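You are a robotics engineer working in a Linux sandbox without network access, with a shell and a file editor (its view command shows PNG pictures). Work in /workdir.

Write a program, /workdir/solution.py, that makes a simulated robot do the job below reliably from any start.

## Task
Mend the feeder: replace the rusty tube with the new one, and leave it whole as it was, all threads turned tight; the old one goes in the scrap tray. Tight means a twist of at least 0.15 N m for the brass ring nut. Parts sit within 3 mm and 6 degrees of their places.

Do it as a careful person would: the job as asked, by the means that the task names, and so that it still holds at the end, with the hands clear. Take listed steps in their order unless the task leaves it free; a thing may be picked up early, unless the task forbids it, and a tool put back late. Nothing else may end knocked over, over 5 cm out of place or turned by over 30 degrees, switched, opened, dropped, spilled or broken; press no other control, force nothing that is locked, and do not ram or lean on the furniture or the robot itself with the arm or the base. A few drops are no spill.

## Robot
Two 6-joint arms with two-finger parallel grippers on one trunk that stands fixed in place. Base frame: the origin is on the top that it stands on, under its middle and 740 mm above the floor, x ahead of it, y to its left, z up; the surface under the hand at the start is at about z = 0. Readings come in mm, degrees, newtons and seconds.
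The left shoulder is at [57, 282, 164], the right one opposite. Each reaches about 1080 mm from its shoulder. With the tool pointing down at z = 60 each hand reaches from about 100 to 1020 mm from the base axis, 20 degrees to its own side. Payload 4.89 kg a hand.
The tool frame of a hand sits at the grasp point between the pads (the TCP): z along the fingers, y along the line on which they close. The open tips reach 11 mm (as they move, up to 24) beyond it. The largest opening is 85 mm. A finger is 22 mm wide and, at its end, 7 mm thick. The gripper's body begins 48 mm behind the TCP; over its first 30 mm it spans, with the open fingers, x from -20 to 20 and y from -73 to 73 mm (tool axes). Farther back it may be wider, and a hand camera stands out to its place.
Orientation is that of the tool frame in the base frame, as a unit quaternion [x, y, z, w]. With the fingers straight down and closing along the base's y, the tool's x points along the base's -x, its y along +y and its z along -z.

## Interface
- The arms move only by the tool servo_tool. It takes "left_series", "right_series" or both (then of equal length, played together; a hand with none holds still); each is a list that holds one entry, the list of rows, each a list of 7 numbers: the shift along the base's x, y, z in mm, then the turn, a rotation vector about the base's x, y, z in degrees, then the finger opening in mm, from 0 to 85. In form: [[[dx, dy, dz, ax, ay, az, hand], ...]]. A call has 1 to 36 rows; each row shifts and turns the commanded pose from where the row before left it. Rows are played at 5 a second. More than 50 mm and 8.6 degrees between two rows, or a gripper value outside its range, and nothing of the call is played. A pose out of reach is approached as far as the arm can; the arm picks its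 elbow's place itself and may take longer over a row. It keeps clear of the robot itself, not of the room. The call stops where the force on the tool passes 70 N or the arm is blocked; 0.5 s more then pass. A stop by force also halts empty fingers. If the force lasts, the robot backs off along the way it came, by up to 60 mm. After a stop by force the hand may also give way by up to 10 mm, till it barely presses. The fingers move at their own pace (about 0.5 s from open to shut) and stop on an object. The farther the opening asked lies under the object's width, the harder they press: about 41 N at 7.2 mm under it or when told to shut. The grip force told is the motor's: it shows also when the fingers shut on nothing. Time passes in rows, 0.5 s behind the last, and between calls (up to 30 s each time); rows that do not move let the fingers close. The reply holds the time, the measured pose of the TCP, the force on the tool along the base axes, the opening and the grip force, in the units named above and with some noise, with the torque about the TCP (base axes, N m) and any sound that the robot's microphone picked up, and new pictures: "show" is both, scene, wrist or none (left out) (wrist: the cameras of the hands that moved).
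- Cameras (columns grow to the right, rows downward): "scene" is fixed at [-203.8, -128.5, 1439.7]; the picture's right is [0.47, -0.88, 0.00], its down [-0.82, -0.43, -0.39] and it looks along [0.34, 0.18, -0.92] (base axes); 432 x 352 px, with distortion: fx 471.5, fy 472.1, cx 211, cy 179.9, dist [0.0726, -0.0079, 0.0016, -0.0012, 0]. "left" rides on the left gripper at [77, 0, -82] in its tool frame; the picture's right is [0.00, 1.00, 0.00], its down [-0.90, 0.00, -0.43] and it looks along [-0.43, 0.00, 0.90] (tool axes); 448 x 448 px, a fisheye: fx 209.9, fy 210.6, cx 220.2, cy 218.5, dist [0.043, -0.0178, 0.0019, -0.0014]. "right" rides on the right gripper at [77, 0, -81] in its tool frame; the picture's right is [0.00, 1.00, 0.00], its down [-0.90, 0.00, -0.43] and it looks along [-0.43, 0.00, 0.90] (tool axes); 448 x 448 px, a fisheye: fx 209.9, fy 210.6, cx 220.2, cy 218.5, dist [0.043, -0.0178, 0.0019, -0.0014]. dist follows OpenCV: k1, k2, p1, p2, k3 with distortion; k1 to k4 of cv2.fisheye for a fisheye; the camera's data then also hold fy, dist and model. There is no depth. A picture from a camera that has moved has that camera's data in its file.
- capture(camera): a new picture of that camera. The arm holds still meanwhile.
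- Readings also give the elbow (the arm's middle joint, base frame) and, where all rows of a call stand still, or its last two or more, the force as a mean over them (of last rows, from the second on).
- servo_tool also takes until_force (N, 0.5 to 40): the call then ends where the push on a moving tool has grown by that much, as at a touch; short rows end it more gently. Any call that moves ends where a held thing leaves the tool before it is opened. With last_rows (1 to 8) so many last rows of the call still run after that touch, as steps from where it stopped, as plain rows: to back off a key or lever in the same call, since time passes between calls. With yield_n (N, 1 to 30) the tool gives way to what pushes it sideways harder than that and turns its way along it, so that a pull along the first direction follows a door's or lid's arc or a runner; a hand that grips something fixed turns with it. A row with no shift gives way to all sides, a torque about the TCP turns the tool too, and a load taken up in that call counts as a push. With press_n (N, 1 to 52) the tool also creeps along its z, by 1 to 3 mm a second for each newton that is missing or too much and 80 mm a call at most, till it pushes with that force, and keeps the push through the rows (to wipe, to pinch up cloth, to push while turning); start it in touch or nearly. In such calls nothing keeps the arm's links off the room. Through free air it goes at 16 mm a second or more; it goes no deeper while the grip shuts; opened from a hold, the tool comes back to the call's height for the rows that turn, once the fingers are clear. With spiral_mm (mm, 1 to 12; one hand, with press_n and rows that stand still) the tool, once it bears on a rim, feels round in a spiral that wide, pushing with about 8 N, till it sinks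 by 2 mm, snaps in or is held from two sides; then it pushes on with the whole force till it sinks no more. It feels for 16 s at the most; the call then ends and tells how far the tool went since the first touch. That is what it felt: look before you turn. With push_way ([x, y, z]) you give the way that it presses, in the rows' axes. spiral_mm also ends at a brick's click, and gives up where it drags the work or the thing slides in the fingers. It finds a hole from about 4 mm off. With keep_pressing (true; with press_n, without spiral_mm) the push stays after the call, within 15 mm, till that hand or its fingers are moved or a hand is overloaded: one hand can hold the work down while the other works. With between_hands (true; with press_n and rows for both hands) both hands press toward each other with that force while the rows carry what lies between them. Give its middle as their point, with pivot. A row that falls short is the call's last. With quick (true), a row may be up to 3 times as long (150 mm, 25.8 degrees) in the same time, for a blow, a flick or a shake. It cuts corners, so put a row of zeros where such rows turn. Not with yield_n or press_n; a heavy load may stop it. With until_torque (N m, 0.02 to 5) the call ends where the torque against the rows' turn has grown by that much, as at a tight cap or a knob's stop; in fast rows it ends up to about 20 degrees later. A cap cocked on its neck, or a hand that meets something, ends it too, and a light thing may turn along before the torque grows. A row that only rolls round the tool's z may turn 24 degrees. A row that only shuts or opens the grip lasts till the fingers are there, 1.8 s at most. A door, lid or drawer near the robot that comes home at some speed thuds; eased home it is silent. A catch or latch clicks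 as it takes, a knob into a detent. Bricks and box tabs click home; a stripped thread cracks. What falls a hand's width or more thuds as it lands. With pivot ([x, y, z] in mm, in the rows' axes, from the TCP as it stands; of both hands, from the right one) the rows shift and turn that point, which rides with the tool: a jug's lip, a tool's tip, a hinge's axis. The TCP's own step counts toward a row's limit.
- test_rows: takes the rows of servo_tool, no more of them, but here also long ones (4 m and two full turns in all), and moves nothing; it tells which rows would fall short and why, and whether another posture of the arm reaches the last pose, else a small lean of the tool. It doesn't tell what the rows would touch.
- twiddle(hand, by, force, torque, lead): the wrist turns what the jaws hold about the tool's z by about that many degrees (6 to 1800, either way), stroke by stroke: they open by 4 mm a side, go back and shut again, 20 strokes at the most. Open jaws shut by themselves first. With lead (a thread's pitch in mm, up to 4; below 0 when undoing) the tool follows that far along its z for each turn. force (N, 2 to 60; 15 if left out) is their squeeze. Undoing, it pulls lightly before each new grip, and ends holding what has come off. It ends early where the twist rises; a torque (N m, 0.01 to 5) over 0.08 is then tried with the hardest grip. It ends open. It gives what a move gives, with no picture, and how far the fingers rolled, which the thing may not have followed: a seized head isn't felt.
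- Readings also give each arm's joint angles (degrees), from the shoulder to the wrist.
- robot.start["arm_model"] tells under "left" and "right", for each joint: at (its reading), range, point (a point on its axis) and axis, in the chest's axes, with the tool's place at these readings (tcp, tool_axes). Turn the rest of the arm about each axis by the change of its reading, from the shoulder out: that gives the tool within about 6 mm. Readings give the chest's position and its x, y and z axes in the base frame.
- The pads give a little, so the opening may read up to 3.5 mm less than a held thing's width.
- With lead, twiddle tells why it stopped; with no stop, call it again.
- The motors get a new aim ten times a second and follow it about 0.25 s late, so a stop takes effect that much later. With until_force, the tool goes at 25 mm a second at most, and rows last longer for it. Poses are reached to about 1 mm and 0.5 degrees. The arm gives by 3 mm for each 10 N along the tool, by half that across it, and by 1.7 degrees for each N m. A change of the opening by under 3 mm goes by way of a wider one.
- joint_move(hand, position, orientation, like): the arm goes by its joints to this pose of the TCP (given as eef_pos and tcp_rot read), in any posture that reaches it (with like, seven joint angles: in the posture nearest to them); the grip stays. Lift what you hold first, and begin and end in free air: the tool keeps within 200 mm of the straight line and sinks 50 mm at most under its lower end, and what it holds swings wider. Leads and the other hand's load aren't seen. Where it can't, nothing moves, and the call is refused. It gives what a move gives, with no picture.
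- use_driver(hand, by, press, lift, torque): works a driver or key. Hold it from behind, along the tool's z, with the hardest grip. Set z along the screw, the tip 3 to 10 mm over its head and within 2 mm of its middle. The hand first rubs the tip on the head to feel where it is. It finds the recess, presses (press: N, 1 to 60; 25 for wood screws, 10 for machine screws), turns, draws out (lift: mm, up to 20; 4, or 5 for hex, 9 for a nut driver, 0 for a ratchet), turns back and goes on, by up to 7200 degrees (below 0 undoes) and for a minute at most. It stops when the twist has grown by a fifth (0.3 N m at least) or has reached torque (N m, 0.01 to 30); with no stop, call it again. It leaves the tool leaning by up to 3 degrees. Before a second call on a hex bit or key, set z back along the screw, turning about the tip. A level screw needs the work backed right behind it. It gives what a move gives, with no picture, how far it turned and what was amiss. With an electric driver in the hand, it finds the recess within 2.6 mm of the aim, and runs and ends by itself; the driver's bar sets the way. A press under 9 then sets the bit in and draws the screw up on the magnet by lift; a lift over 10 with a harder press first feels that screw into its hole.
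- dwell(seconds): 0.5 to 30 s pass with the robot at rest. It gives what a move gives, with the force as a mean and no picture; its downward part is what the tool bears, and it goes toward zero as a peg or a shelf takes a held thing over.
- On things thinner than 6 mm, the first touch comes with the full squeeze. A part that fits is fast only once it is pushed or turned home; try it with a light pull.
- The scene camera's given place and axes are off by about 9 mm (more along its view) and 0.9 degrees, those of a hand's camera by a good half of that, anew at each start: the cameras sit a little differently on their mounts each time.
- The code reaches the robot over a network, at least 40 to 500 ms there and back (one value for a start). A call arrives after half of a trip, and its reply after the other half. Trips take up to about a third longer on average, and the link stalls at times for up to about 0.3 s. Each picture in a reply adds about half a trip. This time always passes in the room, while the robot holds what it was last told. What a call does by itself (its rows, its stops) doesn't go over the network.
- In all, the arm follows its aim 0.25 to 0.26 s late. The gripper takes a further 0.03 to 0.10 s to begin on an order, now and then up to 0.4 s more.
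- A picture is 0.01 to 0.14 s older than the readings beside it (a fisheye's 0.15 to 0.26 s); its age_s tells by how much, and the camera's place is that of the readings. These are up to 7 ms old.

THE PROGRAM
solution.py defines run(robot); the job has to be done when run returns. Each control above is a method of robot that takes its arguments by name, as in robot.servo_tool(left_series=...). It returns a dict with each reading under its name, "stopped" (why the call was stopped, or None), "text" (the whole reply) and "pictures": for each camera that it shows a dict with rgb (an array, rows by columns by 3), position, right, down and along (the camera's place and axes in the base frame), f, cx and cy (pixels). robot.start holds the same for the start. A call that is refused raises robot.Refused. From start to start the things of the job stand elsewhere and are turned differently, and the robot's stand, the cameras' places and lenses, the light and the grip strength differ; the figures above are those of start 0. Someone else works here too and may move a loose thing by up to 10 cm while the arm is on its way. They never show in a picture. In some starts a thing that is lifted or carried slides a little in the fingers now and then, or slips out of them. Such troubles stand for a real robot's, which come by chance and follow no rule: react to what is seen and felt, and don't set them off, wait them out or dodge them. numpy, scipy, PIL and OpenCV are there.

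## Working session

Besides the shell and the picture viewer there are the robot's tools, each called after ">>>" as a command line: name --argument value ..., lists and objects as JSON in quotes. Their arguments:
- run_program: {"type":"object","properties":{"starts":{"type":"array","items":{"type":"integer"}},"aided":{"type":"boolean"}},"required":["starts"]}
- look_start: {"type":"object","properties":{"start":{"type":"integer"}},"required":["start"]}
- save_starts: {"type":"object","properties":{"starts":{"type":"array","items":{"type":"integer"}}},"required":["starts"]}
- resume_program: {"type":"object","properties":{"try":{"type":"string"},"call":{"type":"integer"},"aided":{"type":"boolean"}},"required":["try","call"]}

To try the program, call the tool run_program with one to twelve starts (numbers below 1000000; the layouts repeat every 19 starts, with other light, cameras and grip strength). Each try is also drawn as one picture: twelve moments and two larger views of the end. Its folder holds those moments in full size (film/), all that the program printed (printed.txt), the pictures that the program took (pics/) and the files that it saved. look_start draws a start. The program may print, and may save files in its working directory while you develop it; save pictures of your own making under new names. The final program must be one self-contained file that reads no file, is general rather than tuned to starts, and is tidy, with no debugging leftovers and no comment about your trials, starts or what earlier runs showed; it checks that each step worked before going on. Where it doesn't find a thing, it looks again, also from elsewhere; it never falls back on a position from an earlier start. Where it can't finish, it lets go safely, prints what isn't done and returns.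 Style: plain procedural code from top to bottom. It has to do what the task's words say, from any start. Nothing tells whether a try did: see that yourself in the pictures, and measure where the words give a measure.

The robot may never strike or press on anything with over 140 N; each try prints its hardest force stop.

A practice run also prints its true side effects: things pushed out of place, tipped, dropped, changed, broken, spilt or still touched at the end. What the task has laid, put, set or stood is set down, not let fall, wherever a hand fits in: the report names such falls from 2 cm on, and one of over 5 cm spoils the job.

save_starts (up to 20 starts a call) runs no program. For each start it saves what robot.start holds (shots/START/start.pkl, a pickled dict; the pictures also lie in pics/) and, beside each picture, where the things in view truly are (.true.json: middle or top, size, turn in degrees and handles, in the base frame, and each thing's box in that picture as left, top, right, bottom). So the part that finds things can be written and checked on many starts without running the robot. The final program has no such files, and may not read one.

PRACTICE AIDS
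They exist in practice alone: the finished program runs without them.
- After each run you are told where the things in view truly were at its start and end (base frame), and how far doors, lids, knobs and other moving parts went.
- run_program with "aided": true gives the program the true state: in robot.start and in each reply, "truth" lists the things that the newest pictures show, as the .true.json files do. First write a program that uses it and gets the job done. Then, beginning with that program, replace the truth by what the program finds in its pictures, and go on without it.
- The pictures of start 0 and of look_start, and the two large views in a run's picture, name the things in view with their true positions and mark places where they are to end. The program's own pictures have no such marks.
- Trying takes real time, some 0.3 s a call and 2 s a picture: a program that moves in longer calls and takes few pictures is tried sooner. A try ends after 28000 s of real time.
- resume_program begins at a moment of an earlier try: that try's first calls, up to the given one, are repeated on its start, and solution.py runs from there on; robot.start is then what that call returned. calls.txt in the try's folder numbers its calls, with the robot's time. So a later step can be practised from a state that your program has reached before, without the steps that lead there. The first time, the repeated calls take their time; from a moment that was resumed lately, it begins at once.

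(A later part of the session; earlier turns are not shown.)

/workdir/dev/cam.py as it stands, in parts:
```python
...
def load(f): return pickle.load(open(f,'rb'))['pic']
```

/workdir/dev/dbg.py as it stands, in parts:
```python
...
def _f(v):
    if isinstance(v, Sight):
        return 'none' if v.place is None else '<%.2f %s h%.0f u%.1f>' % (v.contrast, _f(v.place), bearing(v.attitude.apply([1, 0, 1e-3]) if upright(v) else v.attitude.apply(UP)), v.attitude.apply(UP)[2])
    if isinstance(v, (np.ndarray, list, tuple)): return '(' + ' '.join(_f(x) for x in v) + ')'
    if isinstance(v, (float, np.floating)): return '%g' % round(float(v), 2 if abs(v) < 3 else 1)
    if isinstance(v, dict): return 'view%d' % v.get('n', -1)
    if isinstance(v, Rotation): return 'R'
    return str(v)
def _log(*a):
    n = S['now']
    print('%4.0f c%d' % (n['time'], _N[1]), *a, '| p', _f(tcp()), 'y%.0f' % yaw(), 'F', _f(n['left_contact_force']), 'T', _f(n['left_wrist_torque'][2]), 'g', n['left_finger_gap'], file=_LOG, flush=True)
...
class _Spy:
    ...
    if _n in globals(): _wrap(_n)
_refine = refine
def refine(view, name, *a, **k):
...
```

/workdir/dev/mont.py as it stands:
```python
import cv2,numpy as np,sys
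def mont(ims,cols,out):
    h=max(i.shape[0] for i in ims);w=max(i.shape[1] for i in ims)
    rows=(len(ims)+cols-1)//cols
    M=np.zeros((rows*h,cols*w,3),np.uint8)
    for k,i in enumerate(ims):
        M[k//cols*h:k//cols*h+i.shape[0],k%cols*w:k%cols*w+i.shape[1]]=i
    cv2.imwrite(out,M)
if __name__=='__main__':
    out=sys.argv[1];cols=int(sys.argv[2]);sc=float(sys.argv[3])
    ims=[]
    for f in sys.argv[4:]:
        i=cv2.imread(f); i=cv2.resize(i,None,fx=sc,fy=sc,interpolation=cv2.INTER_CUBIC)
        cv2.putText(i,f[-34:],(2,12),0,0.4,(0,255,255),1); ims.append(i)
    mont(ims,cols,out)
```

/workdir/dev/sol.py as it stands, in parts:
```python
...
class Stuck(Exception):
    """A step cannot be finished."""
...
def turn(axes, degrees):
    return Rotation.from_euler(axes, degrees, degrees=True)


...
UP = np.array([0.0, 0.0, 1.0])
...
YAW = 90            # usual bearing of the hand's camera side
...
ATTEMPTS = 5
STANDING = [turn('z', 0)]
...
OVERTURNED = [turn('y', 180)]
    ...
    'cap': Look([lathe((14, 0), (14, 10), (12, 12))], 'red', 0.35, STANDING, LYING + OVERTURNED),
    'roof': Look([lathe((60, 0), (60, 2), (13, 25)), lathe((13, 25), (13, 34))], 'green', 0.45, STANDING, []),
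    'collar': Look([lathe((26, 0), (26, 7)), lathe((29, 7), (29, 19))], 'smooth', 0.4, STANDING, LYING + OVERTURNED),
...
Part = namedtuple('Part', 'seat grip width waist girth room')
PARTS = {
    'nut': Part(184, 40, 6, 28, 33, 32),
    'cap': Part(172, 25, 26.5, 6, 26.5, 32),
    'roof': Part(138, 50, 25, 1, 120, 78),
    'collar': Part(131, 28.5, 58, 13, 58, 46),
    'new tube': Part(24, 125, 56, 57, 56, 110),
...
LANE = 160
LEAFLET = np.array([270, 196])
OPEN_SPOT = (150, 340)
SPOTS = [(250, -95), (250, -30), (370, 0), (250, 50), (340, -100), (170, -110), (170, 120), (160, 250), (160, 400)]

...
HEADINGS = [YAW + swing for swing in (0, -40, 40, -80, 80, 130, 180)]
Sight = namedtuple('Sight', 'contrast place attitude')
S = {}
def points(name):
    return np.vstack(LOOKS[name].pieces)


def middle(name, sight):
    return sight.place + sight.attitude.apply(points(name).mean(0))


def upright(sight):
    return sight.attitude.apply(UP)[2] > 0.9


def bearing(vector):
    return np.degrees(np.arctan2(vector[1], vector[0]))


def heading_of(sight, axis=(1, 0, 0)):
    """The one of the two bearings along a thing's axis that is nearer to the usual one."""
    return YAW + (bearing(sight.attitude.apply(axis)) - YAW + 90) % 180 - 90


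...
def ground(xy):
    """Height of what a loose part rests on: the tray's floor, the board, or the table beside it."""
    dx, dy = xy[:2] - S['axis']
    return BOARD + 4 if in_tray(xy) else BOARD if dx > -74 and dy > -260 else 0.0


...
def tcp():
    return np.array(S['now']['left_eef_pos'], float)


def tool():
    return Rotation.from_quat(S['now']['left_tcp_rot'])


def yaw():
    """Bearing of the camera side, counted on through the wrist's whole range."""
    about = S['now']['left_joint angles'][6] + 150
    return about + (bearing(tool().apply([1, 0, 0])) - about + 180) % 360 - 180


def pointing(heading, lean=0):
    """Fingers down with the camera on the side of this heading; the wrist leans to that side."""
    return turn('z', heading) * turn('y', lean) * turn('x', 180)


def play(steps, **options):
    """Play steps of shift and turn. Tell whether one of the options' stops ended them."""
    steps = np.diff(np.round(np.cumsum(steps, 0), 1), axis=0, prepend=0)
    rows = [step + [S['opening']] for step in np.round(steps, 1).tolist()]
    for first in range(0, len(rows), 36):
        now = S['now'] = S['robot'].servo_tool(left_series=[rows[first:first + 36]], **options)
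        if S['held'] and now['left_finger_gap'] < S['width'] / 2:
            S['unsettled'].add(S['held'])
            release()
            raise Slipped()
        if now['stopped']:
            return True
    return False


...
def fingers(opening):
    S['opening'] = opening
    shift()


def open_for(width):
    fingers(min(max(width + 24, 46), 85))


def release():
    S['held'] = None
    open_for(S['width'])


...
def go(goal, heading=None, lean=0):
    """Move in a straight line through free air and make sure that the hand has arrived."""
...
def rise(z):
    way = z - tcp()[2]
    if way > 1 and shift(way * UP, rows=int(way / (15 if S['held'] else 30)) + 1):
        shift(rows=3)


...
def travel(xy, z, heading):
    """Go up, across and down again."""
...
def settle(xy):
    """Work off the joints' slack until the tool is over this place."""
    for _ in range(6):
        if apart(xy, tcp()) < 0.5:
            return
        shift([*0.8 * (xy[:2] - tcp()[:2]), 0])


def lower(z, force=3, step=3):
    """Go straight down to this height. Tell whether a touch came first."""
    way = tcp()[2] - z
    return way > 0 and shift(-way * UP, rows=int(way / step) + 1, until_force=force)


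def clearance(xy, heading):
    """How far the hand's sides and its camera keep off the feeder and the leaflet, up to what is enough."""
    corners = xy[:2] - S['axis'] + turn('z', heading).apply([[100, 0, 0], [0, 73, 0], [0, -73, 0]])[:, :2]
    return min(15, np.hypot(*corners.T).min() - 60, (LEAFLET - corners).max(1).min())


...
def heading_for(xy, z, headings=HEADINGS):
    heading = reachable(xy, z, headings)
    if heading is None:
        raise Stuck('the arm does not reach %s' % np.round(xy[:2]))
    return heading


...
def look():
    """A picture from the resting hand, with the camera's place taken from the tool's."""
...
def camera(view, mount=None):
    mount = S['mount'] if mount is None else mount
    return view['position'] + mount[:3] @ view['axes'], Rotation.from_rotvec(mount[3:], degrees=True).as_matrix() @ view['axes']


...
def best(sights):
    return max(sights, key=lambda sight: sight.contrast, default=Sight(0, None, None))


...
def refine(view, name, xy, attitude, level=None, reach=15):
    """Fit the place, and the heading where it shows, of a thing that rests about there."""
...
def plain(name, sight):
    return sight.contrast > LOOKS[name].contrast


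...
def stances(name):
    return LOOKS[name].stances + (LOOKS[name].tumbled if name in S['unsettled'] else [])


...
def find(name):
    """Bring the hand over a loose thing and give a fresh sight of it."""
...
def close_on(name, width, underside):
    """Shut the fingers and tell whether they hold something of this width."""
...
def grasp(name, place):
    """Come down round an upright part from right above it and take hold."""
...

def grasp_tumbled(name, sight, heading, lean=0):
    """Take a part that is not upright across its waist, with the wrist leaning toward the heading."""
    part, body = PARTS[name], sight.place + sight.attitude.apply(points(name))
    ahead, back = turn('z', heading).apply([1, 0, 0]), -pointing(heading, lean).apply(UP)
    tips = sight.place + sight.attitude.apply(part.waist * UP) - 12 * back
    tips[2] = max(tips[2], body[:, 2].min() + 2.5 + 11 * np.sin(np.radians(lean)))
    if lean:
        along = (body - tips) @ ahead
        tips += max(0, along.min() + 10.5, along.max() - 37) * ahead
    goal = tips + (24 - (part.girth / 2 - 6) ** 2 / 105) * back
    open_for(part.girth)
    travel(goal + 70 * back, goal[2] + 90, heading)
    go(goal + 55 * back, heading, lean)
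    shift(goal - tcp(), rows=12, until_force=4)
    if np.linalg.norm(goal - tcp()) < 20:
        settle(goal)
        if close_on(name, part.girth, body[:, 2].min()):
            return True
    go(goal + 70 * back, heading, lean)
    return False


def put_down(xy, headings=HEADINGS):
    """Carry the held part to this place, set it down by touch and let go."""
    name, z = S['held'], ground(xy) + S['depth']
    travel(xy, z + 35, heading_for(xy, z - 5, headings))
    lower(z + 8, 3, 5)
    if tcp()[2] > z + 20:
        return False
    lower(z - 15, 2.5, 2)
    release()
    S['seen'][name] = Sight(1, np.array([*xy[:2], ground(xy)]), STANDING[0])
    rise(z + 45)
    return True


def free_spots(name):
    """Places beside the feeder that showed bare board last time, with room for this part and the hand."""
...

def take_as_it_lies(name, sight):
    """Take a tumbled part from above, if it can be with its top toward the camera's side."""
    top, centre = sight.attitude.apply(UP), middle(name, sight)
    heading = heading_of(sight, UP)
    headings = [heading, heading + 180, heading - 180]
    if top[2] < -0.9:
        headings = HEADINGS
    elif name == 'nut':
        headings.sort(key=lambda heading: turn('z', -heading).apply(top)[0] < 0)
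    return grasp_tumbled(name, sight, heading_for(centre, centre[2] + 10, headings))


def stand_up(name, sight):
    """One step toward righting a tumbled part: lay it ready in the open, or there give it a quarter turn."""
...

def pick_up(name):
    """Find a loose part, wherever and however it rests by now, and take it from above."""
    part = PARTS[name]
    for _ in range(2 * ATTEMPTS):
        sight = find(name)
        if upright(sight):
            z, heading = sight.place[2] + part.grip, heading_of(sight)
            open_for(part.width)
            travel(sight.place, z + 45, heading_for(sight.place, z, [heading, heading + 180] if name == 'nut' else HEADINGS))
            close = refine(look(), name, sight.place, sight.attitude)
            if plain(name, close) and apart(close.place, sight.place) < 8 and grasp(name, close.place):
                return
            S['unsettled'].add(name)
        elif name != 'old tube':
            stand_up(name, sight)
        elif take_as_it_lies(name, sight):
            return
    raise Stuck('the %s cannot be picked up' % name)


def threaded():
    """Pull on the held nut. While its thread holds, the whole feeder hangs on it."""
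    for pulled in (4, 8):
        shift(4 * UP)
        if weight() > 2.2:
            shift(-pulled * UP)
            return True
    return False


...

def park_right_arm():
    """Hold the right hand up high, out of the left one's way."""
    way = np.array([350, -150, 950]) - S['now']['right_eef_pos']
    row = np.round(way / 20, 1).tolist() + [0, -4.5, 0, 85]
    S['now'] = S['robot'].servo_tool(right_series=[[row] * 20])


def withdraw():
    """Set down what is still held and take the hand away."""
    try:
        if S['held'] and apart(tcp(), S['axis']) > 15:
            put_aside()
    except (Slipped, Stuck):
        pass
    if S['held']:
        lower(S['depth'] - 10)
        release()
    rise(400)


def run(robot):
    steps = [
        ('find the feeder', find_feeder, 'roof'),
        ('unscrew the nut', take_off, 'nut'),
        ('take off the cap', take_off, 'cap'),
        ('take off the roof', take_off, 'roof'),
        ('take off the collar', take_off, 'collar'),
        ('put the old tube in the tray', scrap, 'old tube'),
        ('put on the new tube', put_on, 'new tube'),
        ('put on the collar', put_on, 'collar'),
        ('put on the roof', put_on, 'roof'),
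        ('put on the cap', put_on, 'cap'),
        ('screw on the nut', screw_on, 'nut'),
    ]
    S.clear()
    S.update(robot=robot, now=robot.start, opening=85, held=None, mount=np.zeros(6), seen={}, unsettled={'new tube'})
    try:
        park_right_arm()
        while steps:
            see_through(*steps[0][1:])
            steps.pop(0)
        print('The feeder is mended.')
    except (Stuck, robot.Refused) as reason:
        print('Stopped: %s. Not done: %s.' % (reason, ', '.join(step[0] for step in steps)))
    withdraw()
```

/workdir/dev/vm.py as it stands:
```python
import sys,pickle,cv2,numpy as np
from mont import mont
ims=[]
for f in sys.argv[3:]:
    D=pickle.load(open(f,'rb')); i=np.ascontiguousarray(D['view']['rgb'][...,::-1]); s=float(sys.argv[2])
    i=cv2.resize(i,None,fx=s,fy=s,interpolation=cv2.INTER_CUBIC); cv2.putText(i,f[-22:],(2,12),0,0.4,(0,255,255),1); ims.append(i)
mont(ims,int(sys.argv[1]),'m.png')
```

```bash
cd /workdir/dev; cp sol.py sol_v2.py; python - <<'E'
s=open('sol.py').read()
def rep(a,b,n=1):
    global s
    assert s.count(a)>=1,a
    s=s.replace(a,b)
def between(a,b,new):
    global s
    s=s[:s.index(a)]+new+s[s.index(b):]
rep("'green', 0.45, STANDING, []),","'green', 0.45, STANDING, OVERTURNED),")
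rep("Part(138, 50, 25, 1, 120, 78)","Part(138, 50, 25, 5, 25, 78)")
rep("OPEN_SPOT = (150, 340)\n","")
rep("bearing(tool().apply([1, 0, 0])) - about + 180)","bearing(tool().apply([0, 1, 0])) + 90 - about + 180)")
rep("def clearance(",'''def move_right(goal, attitude, opening, step=30, **options):
    """Move the right hand in a straight line. Tell whether it has arrived."""
    way = goal - S['now']['right_eef_pos']
    swing = (attitude * Rotation.from_quat(S['now']['right_tcp_rot']).inv()).as_rotvec(degrees=True)
    n = int(max(np.linalg.norm(way) / step, np.linalg.norm(swing) / 6)) + 1
    S['now'] = S['robot'].servo_tool(right_series=[[np.round([*way / n, *swing / n, opening], 2).tolist()] * n], **options)
    return np.linalg.norm(goal - S['now']['right_eef_pos']) < 6


def park_right_arm():
    """Hold the right hand up high, out of the left one's way."""
    move_right(np.array([350, -150, 950]), pointing(180, 90), 85)


def clearance(''')
between("def park_right_arm():\n    \"\"\"Hold the right hand up high, out of the left one's way.\"\"\"\n    way","def withdraw","")
between("def grasp_tumbled","def put_down",'''def grasp_tumbled(name, sight):
    """Take a part that is not upright across its waist, if it can be with its top away from the camera."""
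    part, top = PARTS[name], sight.attitude.apply(UP)
    waist = sight.place + part.waist * top
    underside = (sight.place + sight.attitude.apply(points(name)))[:, 2].min()
    z = max(waist[2] - 12, underside + 1) + 24 - (part.girth / 2 - 6) ** 2 / 105
    away = (bearing(-top) + 45) % 360 - 45
    heading = heading_for(waist, z, HEADINGS if top[2] < -0.9 else [away, away + 180 * np.sign(135 - away)])
    fingers(min(part.girth + (18 if name != 'roof' else 8), 85))
    travel(waist, z + 45, heading)
    lower(z + 20, 4, 5)
    settle(waist)
    lower(z - 1, 3, 2)
    if tcp()[2] < z + 4 and close_on(name, part.girth, underside):
        S['waist'] = tool().inv().apply(waist - tcp()) * [1, 0, 1]
        S['top'] = tool().inv().apply(top)
        return True
    rise(z + 45)
    return False


''')
between("def take_as_it_lies","def pick_up",'''def stand_up(name):
    """Pass the held, tumbled part to the right hand, which takes it by its top and sets it down upright."""
    part, spot = PARTS[name], next(free_spots(name), None)
    if spot is None:
        raise Stuck('there is no free place for the %s' % name)
    meeting, leftward = np.array([S['axis'][0] + LANE, 0, 340]), np.array([0, 1, 0])
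    heading, lean = YAW + 180 * (S['top'][0] > 0.5), np.degrees(np.arcsin(S['top'][2]))
    lean *= 1 if heading == YAW else -1
    level, opening = turn('x', 90) * pointing(180), min(part.width + 20, 85)
    travel(meeting, meeting[2], heading)
    go(meeting, heading, lean)
    goal = tcp() + tool().apply(S['waist']) + (part.waist - part.grip) * leftward
    if move_right(goal - 120 * leftward, level, opening) and move_right(goal - 40 * leftward, level, opening):
        move_right(goal, level, opening, 4, until_force=5)
    move_right(goal, level, opening)
    move_right(np.array(S['now']['right_eef_pos']), level, 0)
    if abs(S['now']['right_finger_gap'] - part.width) > 4.5:
        move_right(goal - 120 * leftward, level, opening)
        park_right_arm()
        raise Stuck('the right hand does not get the %s' % name)
    release()
    go(tcp() - 80 * tool().apply(UP), heading, lean)
    go(meeting + (0, 300, 100), YAW)
    z = ground(spot) + part.grip
    move_right(np.array([*spot, z + 150]), pointing(180), 0)
    move_right(np.array([*spot, z + 20]), pointing(180), 0)
    move_right(np.array([*spot, z - 15]), pointing(180), 0, 2, until_force=2.5)
    move_right(np.array(S['now']['right_eef_pos']), pointing(180), opening)
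    move_right(np.array([*spot, 340]), pointing(180), opening)
    park_right_arm()
    S['seen'][name] = Sight(1, np.array([*spot, ground(spot)]), STANDING[0])


''')
between("def pick_up","def threaded",'''def pick_up(name):
    """Find a loose part, wherever and however it rests by now, and take it from above."""
    part = PARTS[name]
    for _ in range(2 * ATTEMPTS):
        sight = find(name)
        xy, heading = middle(name, sight), heading_of(sight)
        z = ground(xy) + part.grip
        open_for(part.width)
        travel(xy, max(z + 45, 110), heading_for(xy, z, [heading, heading + 180] if name == 'nut' and upright(sight) else HEADINGS))
        view = look()
        sight = best(refine(view, name, xy, stance, None, 25) for stance in stances(name))
        if not plain(name, sight):
            pass
        elif upright(sight):
            if grasp(name, sight.place):
                return
        elif grasp_tumbled(name, sight):
            if name == 'old tube':
                return
            stand_up(name)
        S['unsettled'].add(name)
    raise Stuck('the %s cannot be picked up' % name)


''')
open('sol.py','w').write(s)
E
cat > res.py <<'E'
# res.py 'run_dir:pkl_no:code' ...  -> a run() that restores the state of that picture
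import sys,pickle,re,numpy as np
out={}
for a in sys.argv[1:]:
    d,n,code=a.split(':',2); D=pickle.load(open('../runs/%s/v%03d.pkl'%(d,int(n)),'rb')); s=D['S']
    line=[l for l in open('../runs/%s/log.txt'%d) if 'view%d '%int(n) in l][0]
    print(d,line[:12],file=sys.stderr)
    out[tuple(np.round(D['tcp'],1).tolist())]=(dict(mount=list(map(float,s['mount'])),wood=list(map(float,s['wood'])),axis=list(map(float,s['axis']))),s['unsettled'],{k:(c,list(map(float,p)),list(map(float,q))) for k,(c,p,q) in D['seen'].items()},code)
print('''
_RES=%r
def run(robot):
    k=min(_RES,key=lambda k:np.linalg.norm(np.array(k)-robot.start['left_eef_pos'])); s,u,seen,code=_RES[k]
    S.clear(); S.update(robot=_Spy(robot),now=robot.start,opening=min(85,round(robot.start['left_finger_gap'])),held=None,unsettled=set(u),**{a:np.array(b) for a,b in s.items()})
    S['seen']={a:Sight(c,np.array(p),Rotation.from_quat(q)) for a,(c,p,q) in seen.items()}
    try: exec(code,globals())
    except (Stuck,Slipped) as e: print('ended',repr(e))
    print('t',S['now']['time'])
'''%out)
E
python - <<'E'
s=open('/workdir/dev/dbg.py').read()
s=s.replace("_refine = refine","""_mr = move_right
def move_right(*a, **k):
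    r = _mr(*a, **k); n = S['now']
    _log('  right', _f(a[0]), a[2], '->', r, _f(n['right_eef_pos']), 'err%.0f' % np.degrees((a[1] * Rotation.from_quat(n['right_tcp_rot']).inv()).magnitude()), 'F', _f(n['right_contact_force']), 'g', n['right_finger_gap'], str(n['stopped'] or '')[:50], _f(np.round(n['right_joint angles'])))
    return r
_refine = refine""",1)
open('/workdir/dev/dbg.py','w').write(s)
E
python res.py "013_start5:47:on_feeder('nut'); pick_up('nut')" "013_start15:37:on_feeder('roof'); pick_up('roof')" > res_plan.py; cat sol.py dbg.py res_plan.py > ../solution.py; python -c "import ast;ast.parse(open('../solution.py').read())"; sed -n '1,3p;558,562p' ../runs/013_start5/calls.txt | cut -c1-120; python - <<'E'
from sol import *
print(pointing(180,90).as_matrix().round(2)); print((turn('y',-90)*pointing(180)).as_matrix().round(2))
E
```

```text
1 4.8 s servo_tool
2 8.0 s servo_tool
3 8.9 s servo_tool
558 700.7 s servo_tool
559 701.6 s servo_tool
560 701.7 s capture
561 703.6 s servo_tool
562 703.8 s test_rows
[[-0.  0.  1.]
 [ 0.  1.  0.]
 [-1.  0. -0.]]
[[-0. -0.  1.]
 [ 0.  1.  0.]
 [-1.  0. -0.]]013_start5  702 c560 sc
013_start15  502 c351 sc
```

>>> resume_program --try "013_start15" --call 351 --aided true

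```text
start 15: the program crashed; ended at 577 s after 55 calls; force stops 0; side effects: nf roof is still touched; picture: runs/015_start15/film.png
truly, at the start (base frame, mm): new tube middle [160.0, 154.0, 69.0], turned 95.0 degrees; feeder roof middle [225.0, 20.0, 155.0], turned -90.0 degrees; red rain cap middle [225.0, 20.0, 178.0], turned -90.0 degrees; brass ring nut middle [225.0, 20.0, 206.0], turned -90.0 degrees; rusty tube middle [225.0, 20.0, 81.0], turned -90.0 degrees; scrap tray top [225.0, -158.0, 16.0], turned -90.0 degrees; leaflet middle [592.0, 426.0, 145.0], turned -90.0 degrees; nut feeder job board middle [421.0, 200.0, 11.0], turned -90.0 degrees
truly, at the end (base frame, mm): new tube middle [225.0, 21.0, 81.0], turned 95.0 degrees; black collar middle [224.0, 20.0, 141.0], turned -8.0 degrees; feeder roof middle [385.0, -24.0, 339.0], turned -178.0 degrees; red rain cap middle [474.0, -11.0, 18.0], turned -90.0 degrees; brass ring nut middle [475.0, -77.0, 34.0], turned 90.0 degrees; rusty tube middle [223.0, -158.0, 73.0], turned -90.0 degrees; scrap tray top [225.0, -158.0, 16.0], turned -90.0 degrees; feeder foot middle [224.0, 20.0, 103.0], turned -90.0 degrees; scrap tray middle [225.0, -158.0, 27.0], turned -90.0 degrees; leaflet middle [592.0, 426.0, 145.0], turned -90.0 degrees; nut feeder job board middle [421.0, 200.0, 11.0], turned -90.0 degrees
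!! 575.7 None None ["right hand out of reach, approached as far as the arm can: row 1 (row 1: the arm can't t
!! 576.8 None None ["right hand out of reach, approached as far as the arm can: row 1 (row 1: the arm can't t
Traceback (most recent call last):
  File "solution.py", line 979, in run
    try: exec(code,globals())
         ~~~~^^^^^^^^^^^^^^^^
  File "<string>", line 1, in <module>
  File "solution.py", line 932, in g
    try: r = f(*a, **k)
             ~^^^^^^^^^
  File "solution.py", line 692, in pick_up
    stand_up(name)
    ~~~~~~~~^^^^^^
  File "solution.py", line 932, in g
    try: r = f(*a, **k)
             ~^^^^^^^^^
  File "solution.py", line 666, in stand_up
    move_right(np.array([*spot, z - 15]), pointing(180), 0, 2, until_force=2.5)
    ~~~~~~~~~~^^^^^^^^^^^^^^^^^^^^^^^^^^^^^^^^^^^^^^^^^^^^^^^^^^^^^^^^^^^^^^^^^
  File "solution.py", line 961, in move_right
    r = _mr(*a, **k); n = S['now']
  File "solution.py", line 267, in move_right
    S['now'] = S['robot'].servo_tool(right_series=[[np.round([*way / n, *swing / n, opening], 2).tolist()] * n], **options)
               ~~~~~~~~~~~~~~~~~~~~~^^^^^^^^^^^^^^^^^^^^^^^^^^^^^^^^^^^^^^^^^^^^^^^^^^^^^^^^^^^^^^^^^^^^^^^^^^^^^^^^^^^^^^^
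  File "solution.py", line 949, in call
    out = getattr(s.r, name)(**k); _N[1] += 1
Refused: the rows must be a list of 1 to 36 entries
```

>>> resume_program --try "013_start5" --call 560 --aided true

```text
start 5: the program ran to its end; ended at 802 s after 76 calls; force stops 0; side effects: none; picture: runs/016_start5/film.png
truly, at the start (base frame, mm): new tube middle [242.0, 335.0, 69.0], turned -49.0 degrees; feeder roof middle [225.0, 70.0, 155.0], turned -90.0 degrees; red rain cap middle [225.0, 70.0, 178.0], turned -90.0 degrees; brass ring nut middle [225.0, 70.0, 206.0], turned -90.0 degrees; rusty tube middle [225.0, 70.0, 81.0], turned -90.0 degrees; scrap tray top [225.0, -108.0, 16.0], turned -90.0 degrees; leaflet middle [592.0, 476.0, 145.0], turned -90.0 degrees; nut feeder job board middle [421.0, 250.0, 11.0], turned -90.0 degrees
truly, at the end (base frame, mm): new tube middle [225.0, 71.0, 81.0], turned -10.0 degrees; feeder roof middle [225.0, 70.0, 155.0], turned -90.0 degrees; red rain cap middle [225.0, 71.0, 178.0], turned -91.0 degrees; brass ring nut middle [475.0, -24.0, 34.0], turned 0.0 degrees; rusty tube middle [227.0, -106.0, 73.0], turned -90.0 degrees; scrap tray top [225.0, -108.0, 16.0], turned -90.0 degrees; scrap tray middle [225.0, -108.0, 27.0], turned -90.0 degrees; feeder foot middle [225.0, 70.0, 103.0], turned -90.0 degrees; nut feeder job board middle [421.0, 250.0, 11.0], turned -90.0 degrees
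!! 780.9 None None ['right hand out of reach, approached as far as the arm can: row 12 (row 12: joint 4 at it
!! 787.8 None None ['right hand out of reach, approached as far as the arm can: row 1 (row 1: joint 4 at its 
!! 789.9 None None ['right hand out of reach, approached as far as the arm can: row 7 (row 7: joint 4 at its 
!! 800.6 None None ['left hand out of reach, approached as far as the arm can: row 2 (row 2: the arm would me
!! 801.5 None None ['left hand out of reach, approached as far as the arm can: row 1 (row 1: the arm would me
!! 802.3 None None ['left hand out of reach, approached as far as the arm can: row 1 (row 1: the arm would me
ended Stuck('the hand cannot get to [ 330 -180  400]')
t 802.3
```

```bash
cd /workdir/runs; for d in 015_start15 016_start5; do echo == $d; grep -v "rod tip\|heading_for" $d/log.txt | tail -n 26 | sed 's/| p /|/; s/ F ([^)]*) T [-0-9.]* g / g/' | cut -c1-270; done
```

```text
== 015_start15
 518 c14 on_feeder (roof) -> None |(223.9 22.1 229.4) y114 g82.4
 524 c19 scan (view4 roof (340 100) 360 None) -> <0.94 (404.1 18.7 46) h0 u-1.0> |(329.3 100 398.7) y90 g82.4
 529 c24 scan (view5 roof (404.1 18.7 28.8) 130) -> <0.92 (404.7 19 46) h0 u-1.0> |(403.3 18.8 261.5) y90 g82.4
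 529 c24 find (roof) -> <0.92 (404.7 19 46) h0 u-1.0> |(403.3 18.8 261.5) y90 g82.4
 538 c33 lower (72.6 4 5) -> False |(405.6 19.2 72.7) y90 g34.0
 544 c37 lower (51.6 3 2) -> False |(404.8 20.1 52.4) y90 g34.0
 546 c38 close_on (roof 25 12) -> True |(404.8 20.1 52.4) y90 g24.8
 546 c38 grasp_tumbled (roof <0.90 (404.4 19.3 46) h0 u-1.0>) -> True |(404.8 20.1 52.4) y90 g24.8
 562 c45   right (382.6 -177.1 341.2) 45 -> True (381.4 -179 341.8) err0 F (0.1 -0.3 -0.8) g 45.1  (-25 -10 0 121 20 25 -91) |(383 -0.9 340.6) y90 g24.8
 563 c46   right (382.6 -97.1 341.2) 45 -> True (381.9 -95.3 341) err0 F (0.3 -0.2 0) g 45.1  (-9 -8 0 120 23 10 -89) |(383 -0.9 340.6) y90 g24.8
 566 c47   right (382.6 -57.1 341.2) 45 -> True (384.1 -58.6 340.5) err0 F (0.3 0.2 0.2) g 45.1  (-3 -8 0 119 26 2 -86) |(383.1 -0.9 340.6) y90 g24.8
 567 c48   right (382.6 -57.1 341.2) 45 -> True (382.1 -56.6 341.4) err0 F (0.4 -0.9 -0.1) g 45.1  (-2 -7 0 119 25 2 -86) |(383.1 -0.9 340.5) y90 g24.8
 569 c49   right (382.1 -56.6 341.4) 0 -> True (382.6 -55.7 341.5) err0 F (-1.9 -2.8 2.4) g 25.9  (-2 -7 0 118 23 2 -89) |(383.6 -0.1 340.2) y90 g24.8
 575 c53   !! None ["right hand out of reach, approached as far as the arm can: row 1 (row 1: the arm can't take that pose from this posture; short by 15.0 mm and 5.0 degrees)"] |(384 300.4 439.5) y90 g49.2
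 576 c53   right (593.9 21.5 212) 0 -> False (383.4 -54.9 339.7) err90 F (-0.4 -0.2 0.3) g 25.9  (-2 -6 0 118 21 2 -92) |(383.9 300 439.2) y90 g49.2
 576 c54   !! None ["right hand out of reach, approached as far as the arm can: row 1 (row 1: the arm can't take that pose from this posture; short by 21.0 mm and 5.0 degrees)"] |(383.9 300 439.2) y90 g49.2
 577 c54   right (593.9 21.5 82) 0 -> False (384 -55.6 339.3) err90 F (0.9 0 0.3) g 25.9  (-2 -8 0 120 31 2 -81) |(383.8 300 439.2) y90 g49.2
 577 c54 stand_up (roof) RAISED Refused('the rows must be a list of 1 to 36 entries') |(383.8 300 439.2) y90 g49.2
 577 c54 pick_up (roof) RAISED Refused('the rows must be a list of 1 to 36 entries') |(383.8 300 439.2) y90 g49.2
== 016_start5
 787 c53   right (476.1 -24.1 52.1) 26 -> True (476 -24.1 52.1) err0 F (-0.2 0.5 -0.2) g 26.1  (30 46 0 69 -65 -90 -150) |(383.5 301.5 442.1) y90 g57.2
 787 c54   !! None ['right hand out of reach, approached as far as the arm can: row 1 (row 1: joint 4 at its end (1 is at the shoulder); short by 7.0 mm and 0.0 degrees)'] |(383.5 301.5 442.1) y90 g57.2
 788 c54   right (474.4 -25 340) 26 -> False (474.4 -25.4 75.2) err1 F (-0.5 -0.8 -0.2) g 26.1  (30 44 0 69 -66 -90 -150) |(383.5 301.6 442.1) y90 g57.2
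 788 c55   !! None ['right hand out of reach, approached as far as the arm can: row 7 (row 7: joint 4 at its end (1 is at the shoulder); short by 12.0 mm and 1.0 degrees)'] |(383.5 301.6 442.1) y90 g57.2
 790 c55   right (350 -150 950) 85 -> False (445.6 -53.4 264.4) err69 F (0 0.1 -0.7) g 85.3  (34 22 0 74 -67 -101 -148) |(383.5 301.6 442) y90 g57.2
 790 c55 stand_up (nut) -> None |(383.5 301.6 442) y90 g57.2
 790 c56   test left hand would fall short: row 2, 3 (row 2: the arm would meet the other arm; short by 138.0 mm and 0.0 degrees; no clear posture reaches the last po |(383.5 301.6 442) y90 g57.2
 790 c57   test left hand would fall short: row 2, 3 (row 2: the arm would meet the other arm; short by 127.0 mm and 15.0 degrees; no clear posture reaches the last p |(383.5 301.6 442) y90 g57.2
 790 c58   test left hand would fall short: row 2, 3 (row 2: the arm would meet the other arm; short by 137.0 mm and 16.0 degrees; no clear posture reaches the last p |(383.5 301.6 442) y90 g57.2
 790 c59   test left hand would fall short: row 2, 3 (row 2: the arm would meet the other arm; short by 140.0 mm and 33.0 degrees; no clear posture reaches the last p |(383.5 301.6 442) y90 g57.2
 790 c60   test left hand would fall short: row 2, 3 (row 2: the arm would meet the other arm; short by 131.0 mm and 31.0 degrees; no clear posture reaches the last p |(383.5 301.6 442) y90 g57.2
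 790 c61   test left hand would fall short: row 2, 3 (row 2: the arm would meet the other arm; short by 141.0 mm and 54.0 degrees; no clear posture reaches the last p |(383.5 301.6 442) y90 g57.2
 790 c62   test left hand would fall short: row 2, 3 (row 2: the arm would meet the other arm; short by 148.0 mm and 78.0 degrees; no clear posture reaches the last p |(383.5 301.6 442) y90 g57.2
 795 c66 scan (view6 nut (340 100) 360 None) -> <0.57 (474.1 -24.6 12) h-6 u1.0> |(328.7 99.1 399.2) y90 g57.2
 795 c67   test left hand would fall short: row 2, 3 (row 2: the arm would meet the other arm; short by 138.0 mm and 0.0 degrees; no clear posture reaches the last po |(328.7 99.1 399.2) y90 g57.2
 795 c68   test left hand would fall short: row 2, 3 (row 2: the arm would meet the other arm; short by 131.0 mm and 27.0 degrees; no clear posture reaches the last p |(328.7 99.1 399.2) y90 g57.2
 795 c69   test left hand would fall short: row 2, 3 (row 2: the arm would meet the other arm; short by 140.0 mm and 29.0 degrees; no clear posture reaches the last p |(328.7 99.1 399.2) y90 g57.2
 795 c70   test left hand would fall short: row 2, 3 (row 2: the arm would meet the other arm; short by 123.0 mm and 52.0 degrees; no clear posture reaches the last p |(328.7 99.1 399.2) y90 g57.2
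 795 c71   test left hand would fall short: row 2, 3 (row 2: the arm would meet the other arm; short by 140.0 mm and 59.0 degrees; no clear posture reaches the last p |(328.7 99.1 399.2) y90 g57.2
 795 c72   test left hand would fall short: row 2, 3 (row 2: the arm would meet the other arm; short by 137.0 mm and 94.0 degrees; no clear posture reaches the last p |(328.7 99.1 399.2) y90 g57.2
 795 c73   test left hand would fall short: row 2, 3 (row 2: the arm would meet the other arm; short by 140.0 mm and 131.0 degrees; no clear posture reaches the last  |(328.7 99.1 399.2) y90 g57.2
 795 c74   !! None ['left hand out of reach, approached as far as the arm can: row 2 (row 2: the arm would meet the other arm; short by 14.0 mm and 0.0 degrees)'] |(328.7 99.1 399.2) y90 g57.2
 801 c75   !! None ['left hand out of reach, approached as far as the arm can: row 1 (row 1: the arm would meet the other arm; short by 31.0 mm and 0.0 degrees)'] |(328.6 40.8 398.9) y90 g57.2
 802 c76   !! None ['left hand out of reach, approached as far as the arm can: row 1 (row 1: the arm would meet the other arm; short by 32.0 mm and 0.0 degrees)'] |(328.7 40.8 398.8) y90 g57.2
 802 c76 find (nut) RAISED Stuck('the hand cannot get to [ 330 -180  400]') |(328.7 40.8 398.8) y90 g57.2
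 802 c76 pick_up (nut) RAISED Stuck('the hand cannot get to [ 330 -180  400]') |(328.7 40.8 398.8) y90 g57.2
```

```bash
cd /workdir/runs; grep -v "rod tip\|heading_for" 013_start14/log.txt | grep -A22 "screw_on (nut) RAISED Slip" | sed 's/| p /|/; s/ T [-0-9.]* g / g/' | cut -c1-200; grep '!!' 013_start14/printed.txt | tail -n 5;  grep -v "rod tip\|heading_for\|scan" 013_start10/log.txt | grep -A8 "DROP .'new" | sed 's/| p /|/; s/ T [-0-9.]* g / g/' | cut -c1-200; cd ../dev;  python vm.py 3 0.9 ../runs/013_start14/v046.pkl ../runs/013_start10/v013.pkl $(ls ../runs/013_start10/v*.pkl | tail -n 1)
```

```text
 759 c491 screw_on (nut) RAISED Slipped() |(244 20 247.9) y90 F (-0.1 1 -0.6) g45.5
 773 c504 on_feeder (nut) -> None |(224.5 21.3 260.4) y115 F (-0.3 -0.6 -0.3) g45.5
 780 c509 scan (view47 nut (340 100) 360 None) -> <0.51 (303.8 30.8 12) h80 u1.0> |(330 99 400) y90 F (0.8 1 0.3) g45.5
 790 c514 scan (view48 nut (303.8 30.8 34.5) 130) -> <0.42 (305.5 34 12) h18 u1.0> |(302.8 30.8 259.4) y10 F (0.7 -0.1 -0.3) g45.5
 790 c514 find (nut) -> <0.42 (305.5 34 12) h18 u1.0> |(302.8 30.8 259.4) y10 F (0.7 -0.1 -0.3) g45.5
 796 c519   refine view49 nut <0.43 (302.7 34.3 12) h14 u1.0> |(305.4 33.5 97.1) y19 F (0.1 -0.9 0.3) g45.5
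 800 c522 lower (52 4 5) -> True |(304.4 34.9 71.7) y19 F (1.3 0.1 2.7) g45.5
 804 c527 scan (view50 nut (305.5 34 34.5) 130) -> <0.42 (305.3 33.7 12) h20 u1.0> |(303.9 33.6 259) y10 F (-0.2 0.3 -0.1) g45.5
 804 c527 find (nut) -> <0.42 (305.3 33.7 12) h20 u1.0> |(303.9 33.6 259) y10 F (-0.2 0.3 -0.1) g45.5
 810 c532   refine view51 nut <0.44 (302.7 34.2 12) h16 u1.0> |(304.7 33.9 95.4) y20 F (-0.8 0.4 0.5) g45.5
 815 c535 lower (52 4 5) -> True |(304.6 33.2 71.7) y20 F (2 0.5 2) g45.5
 819 c540 scan (view52 nut (305.3 33.7 34.5) 130) -> <0.44 (305.1 33.7 12) h20 u1.0> |(304 34.4 258.8) y10 F (0.5 0.8 0.5) g45.5
 819 c540 find (nut) -> <0.44 (305.1 33.7 12) h20 u1.0> |(304 34.4 258.8) y10 F (0.5 0.8 0.5) g45.5
 825 c545   refine view53 nut <0.44 (302.9 34 12) h15 u1.0> |(306.1 34.7 98.2) y19 F (1 0.3 0.5) g45.5
 829 c548 lower (52 4 5) -> True |(303.1 34 72.7) y19 F (1.4 0.5 1.6) g45.5
 834 c553 scan (view54 nut (305.1 33.7 34.5) 130) -> <0.43 (304.4 33.7 12) h13 u1.0> |(303.6 33.1 259.2) y10 F (0 0.4 0) g45.5
 834 c553 find (nut) -> <0.43 (304.4 33.7 12) h13 u1.0> |(303.6 33.1 259.2) y10 F (0 0.4 0) g45.5
 840 c558   refine view55 nut <0.45 (303.1 34.3 12) h10 u1.0> |(304.8 33.8 95.8) y13 F (-0.4 0.5 0.5) g45.5
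 845 c561 lower (52 4 5) -> True |(304.3 33.3 71.2) y14 F (1.2 0.3 1.4) g45.5
 849 c566 scan (view56 nut (304.4 33.7 34.5) 130) -> <0.42 (305.1 34 12) h16 u1.0> |(305 34.4 260.1) y10 F (-0.1 0 -0.6) g45.5
 849 c566 find (nut) -> <0.42 (305.1 34 12) h16 u1.0> |(305 34.4 260.1) y10 F (-0.1 0 -0.6) g45.5
 855 c571   refine view57 nut <0.44 (302.8 34 12) h11 u1.0> |(305.2 30.3 96.2) y16 F (0.8 0.7 0.1) g45.5
 860 c574 lower (52 4 5) -> True |(303.3 34.6 73.1) y16 F (0.8 0.4 1.2) g45.5
!! 371.6 old tube None ['heard: thud']
!! 491.1 new tube None ['heard: thud']
!! 757.3 nut None ['heard: thud']
 344 c255 DROP ['new tube', 'on', 35] |(385.5 21.8 332.8) y90 F (1.2 -1.4 -0.6) g54.5
 344 c256   !! None ['heard: thud'] |(385.5 21.8 332.8) y90 F (1.2 -1.4 -0.6) g54.5
 349 c257 put_on (new tube) RAISED Slipped() |(243.3 20.9 333.4) y90 F (-0.2 0.4 -0.5) g80.6
 362 c271 on_feeder (new tube) -> None |(224 21.7 230.3) y115 F (0.3 0.2 -0.7) g80.6
 373 c281 find (new tube) -> <0.46 (335.8 2.65 40) h158 u0.0> |(275.8 20.2 260.6) y10 F (0.6 -0.7 -0.2) g80.6
 380 c288 grasp_tumbled (new tube <0.46 (335.8 2.65 40) h158 u0.0> -22) -> False |(282.1 24.6 116.9) y-22 F (0 0 0.1) g80.6
 380 c288 stand_up (new tube <0.46 (335.8 2.65 40) h158 u0.0>) -> None |(282.1 24.6 116.9) y-22 F (0 0 0.1) g80.6
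 385 c294 find (new tube) -> <0.44 (229.4 28.9 40) h-11 u0.0> |(282.5 23.6 259.9) y10 F (-0.1 0.6 0) g80.6
 385 c295   test left hand would fall short: row 2, 3 (row 2: joint 6 at its end (1 is at the shoulder); short by 2.0 mm and 37.0 degrees; another posture of the arm r |(282.5 23.6 259.9) y10 F (-0.1 
```

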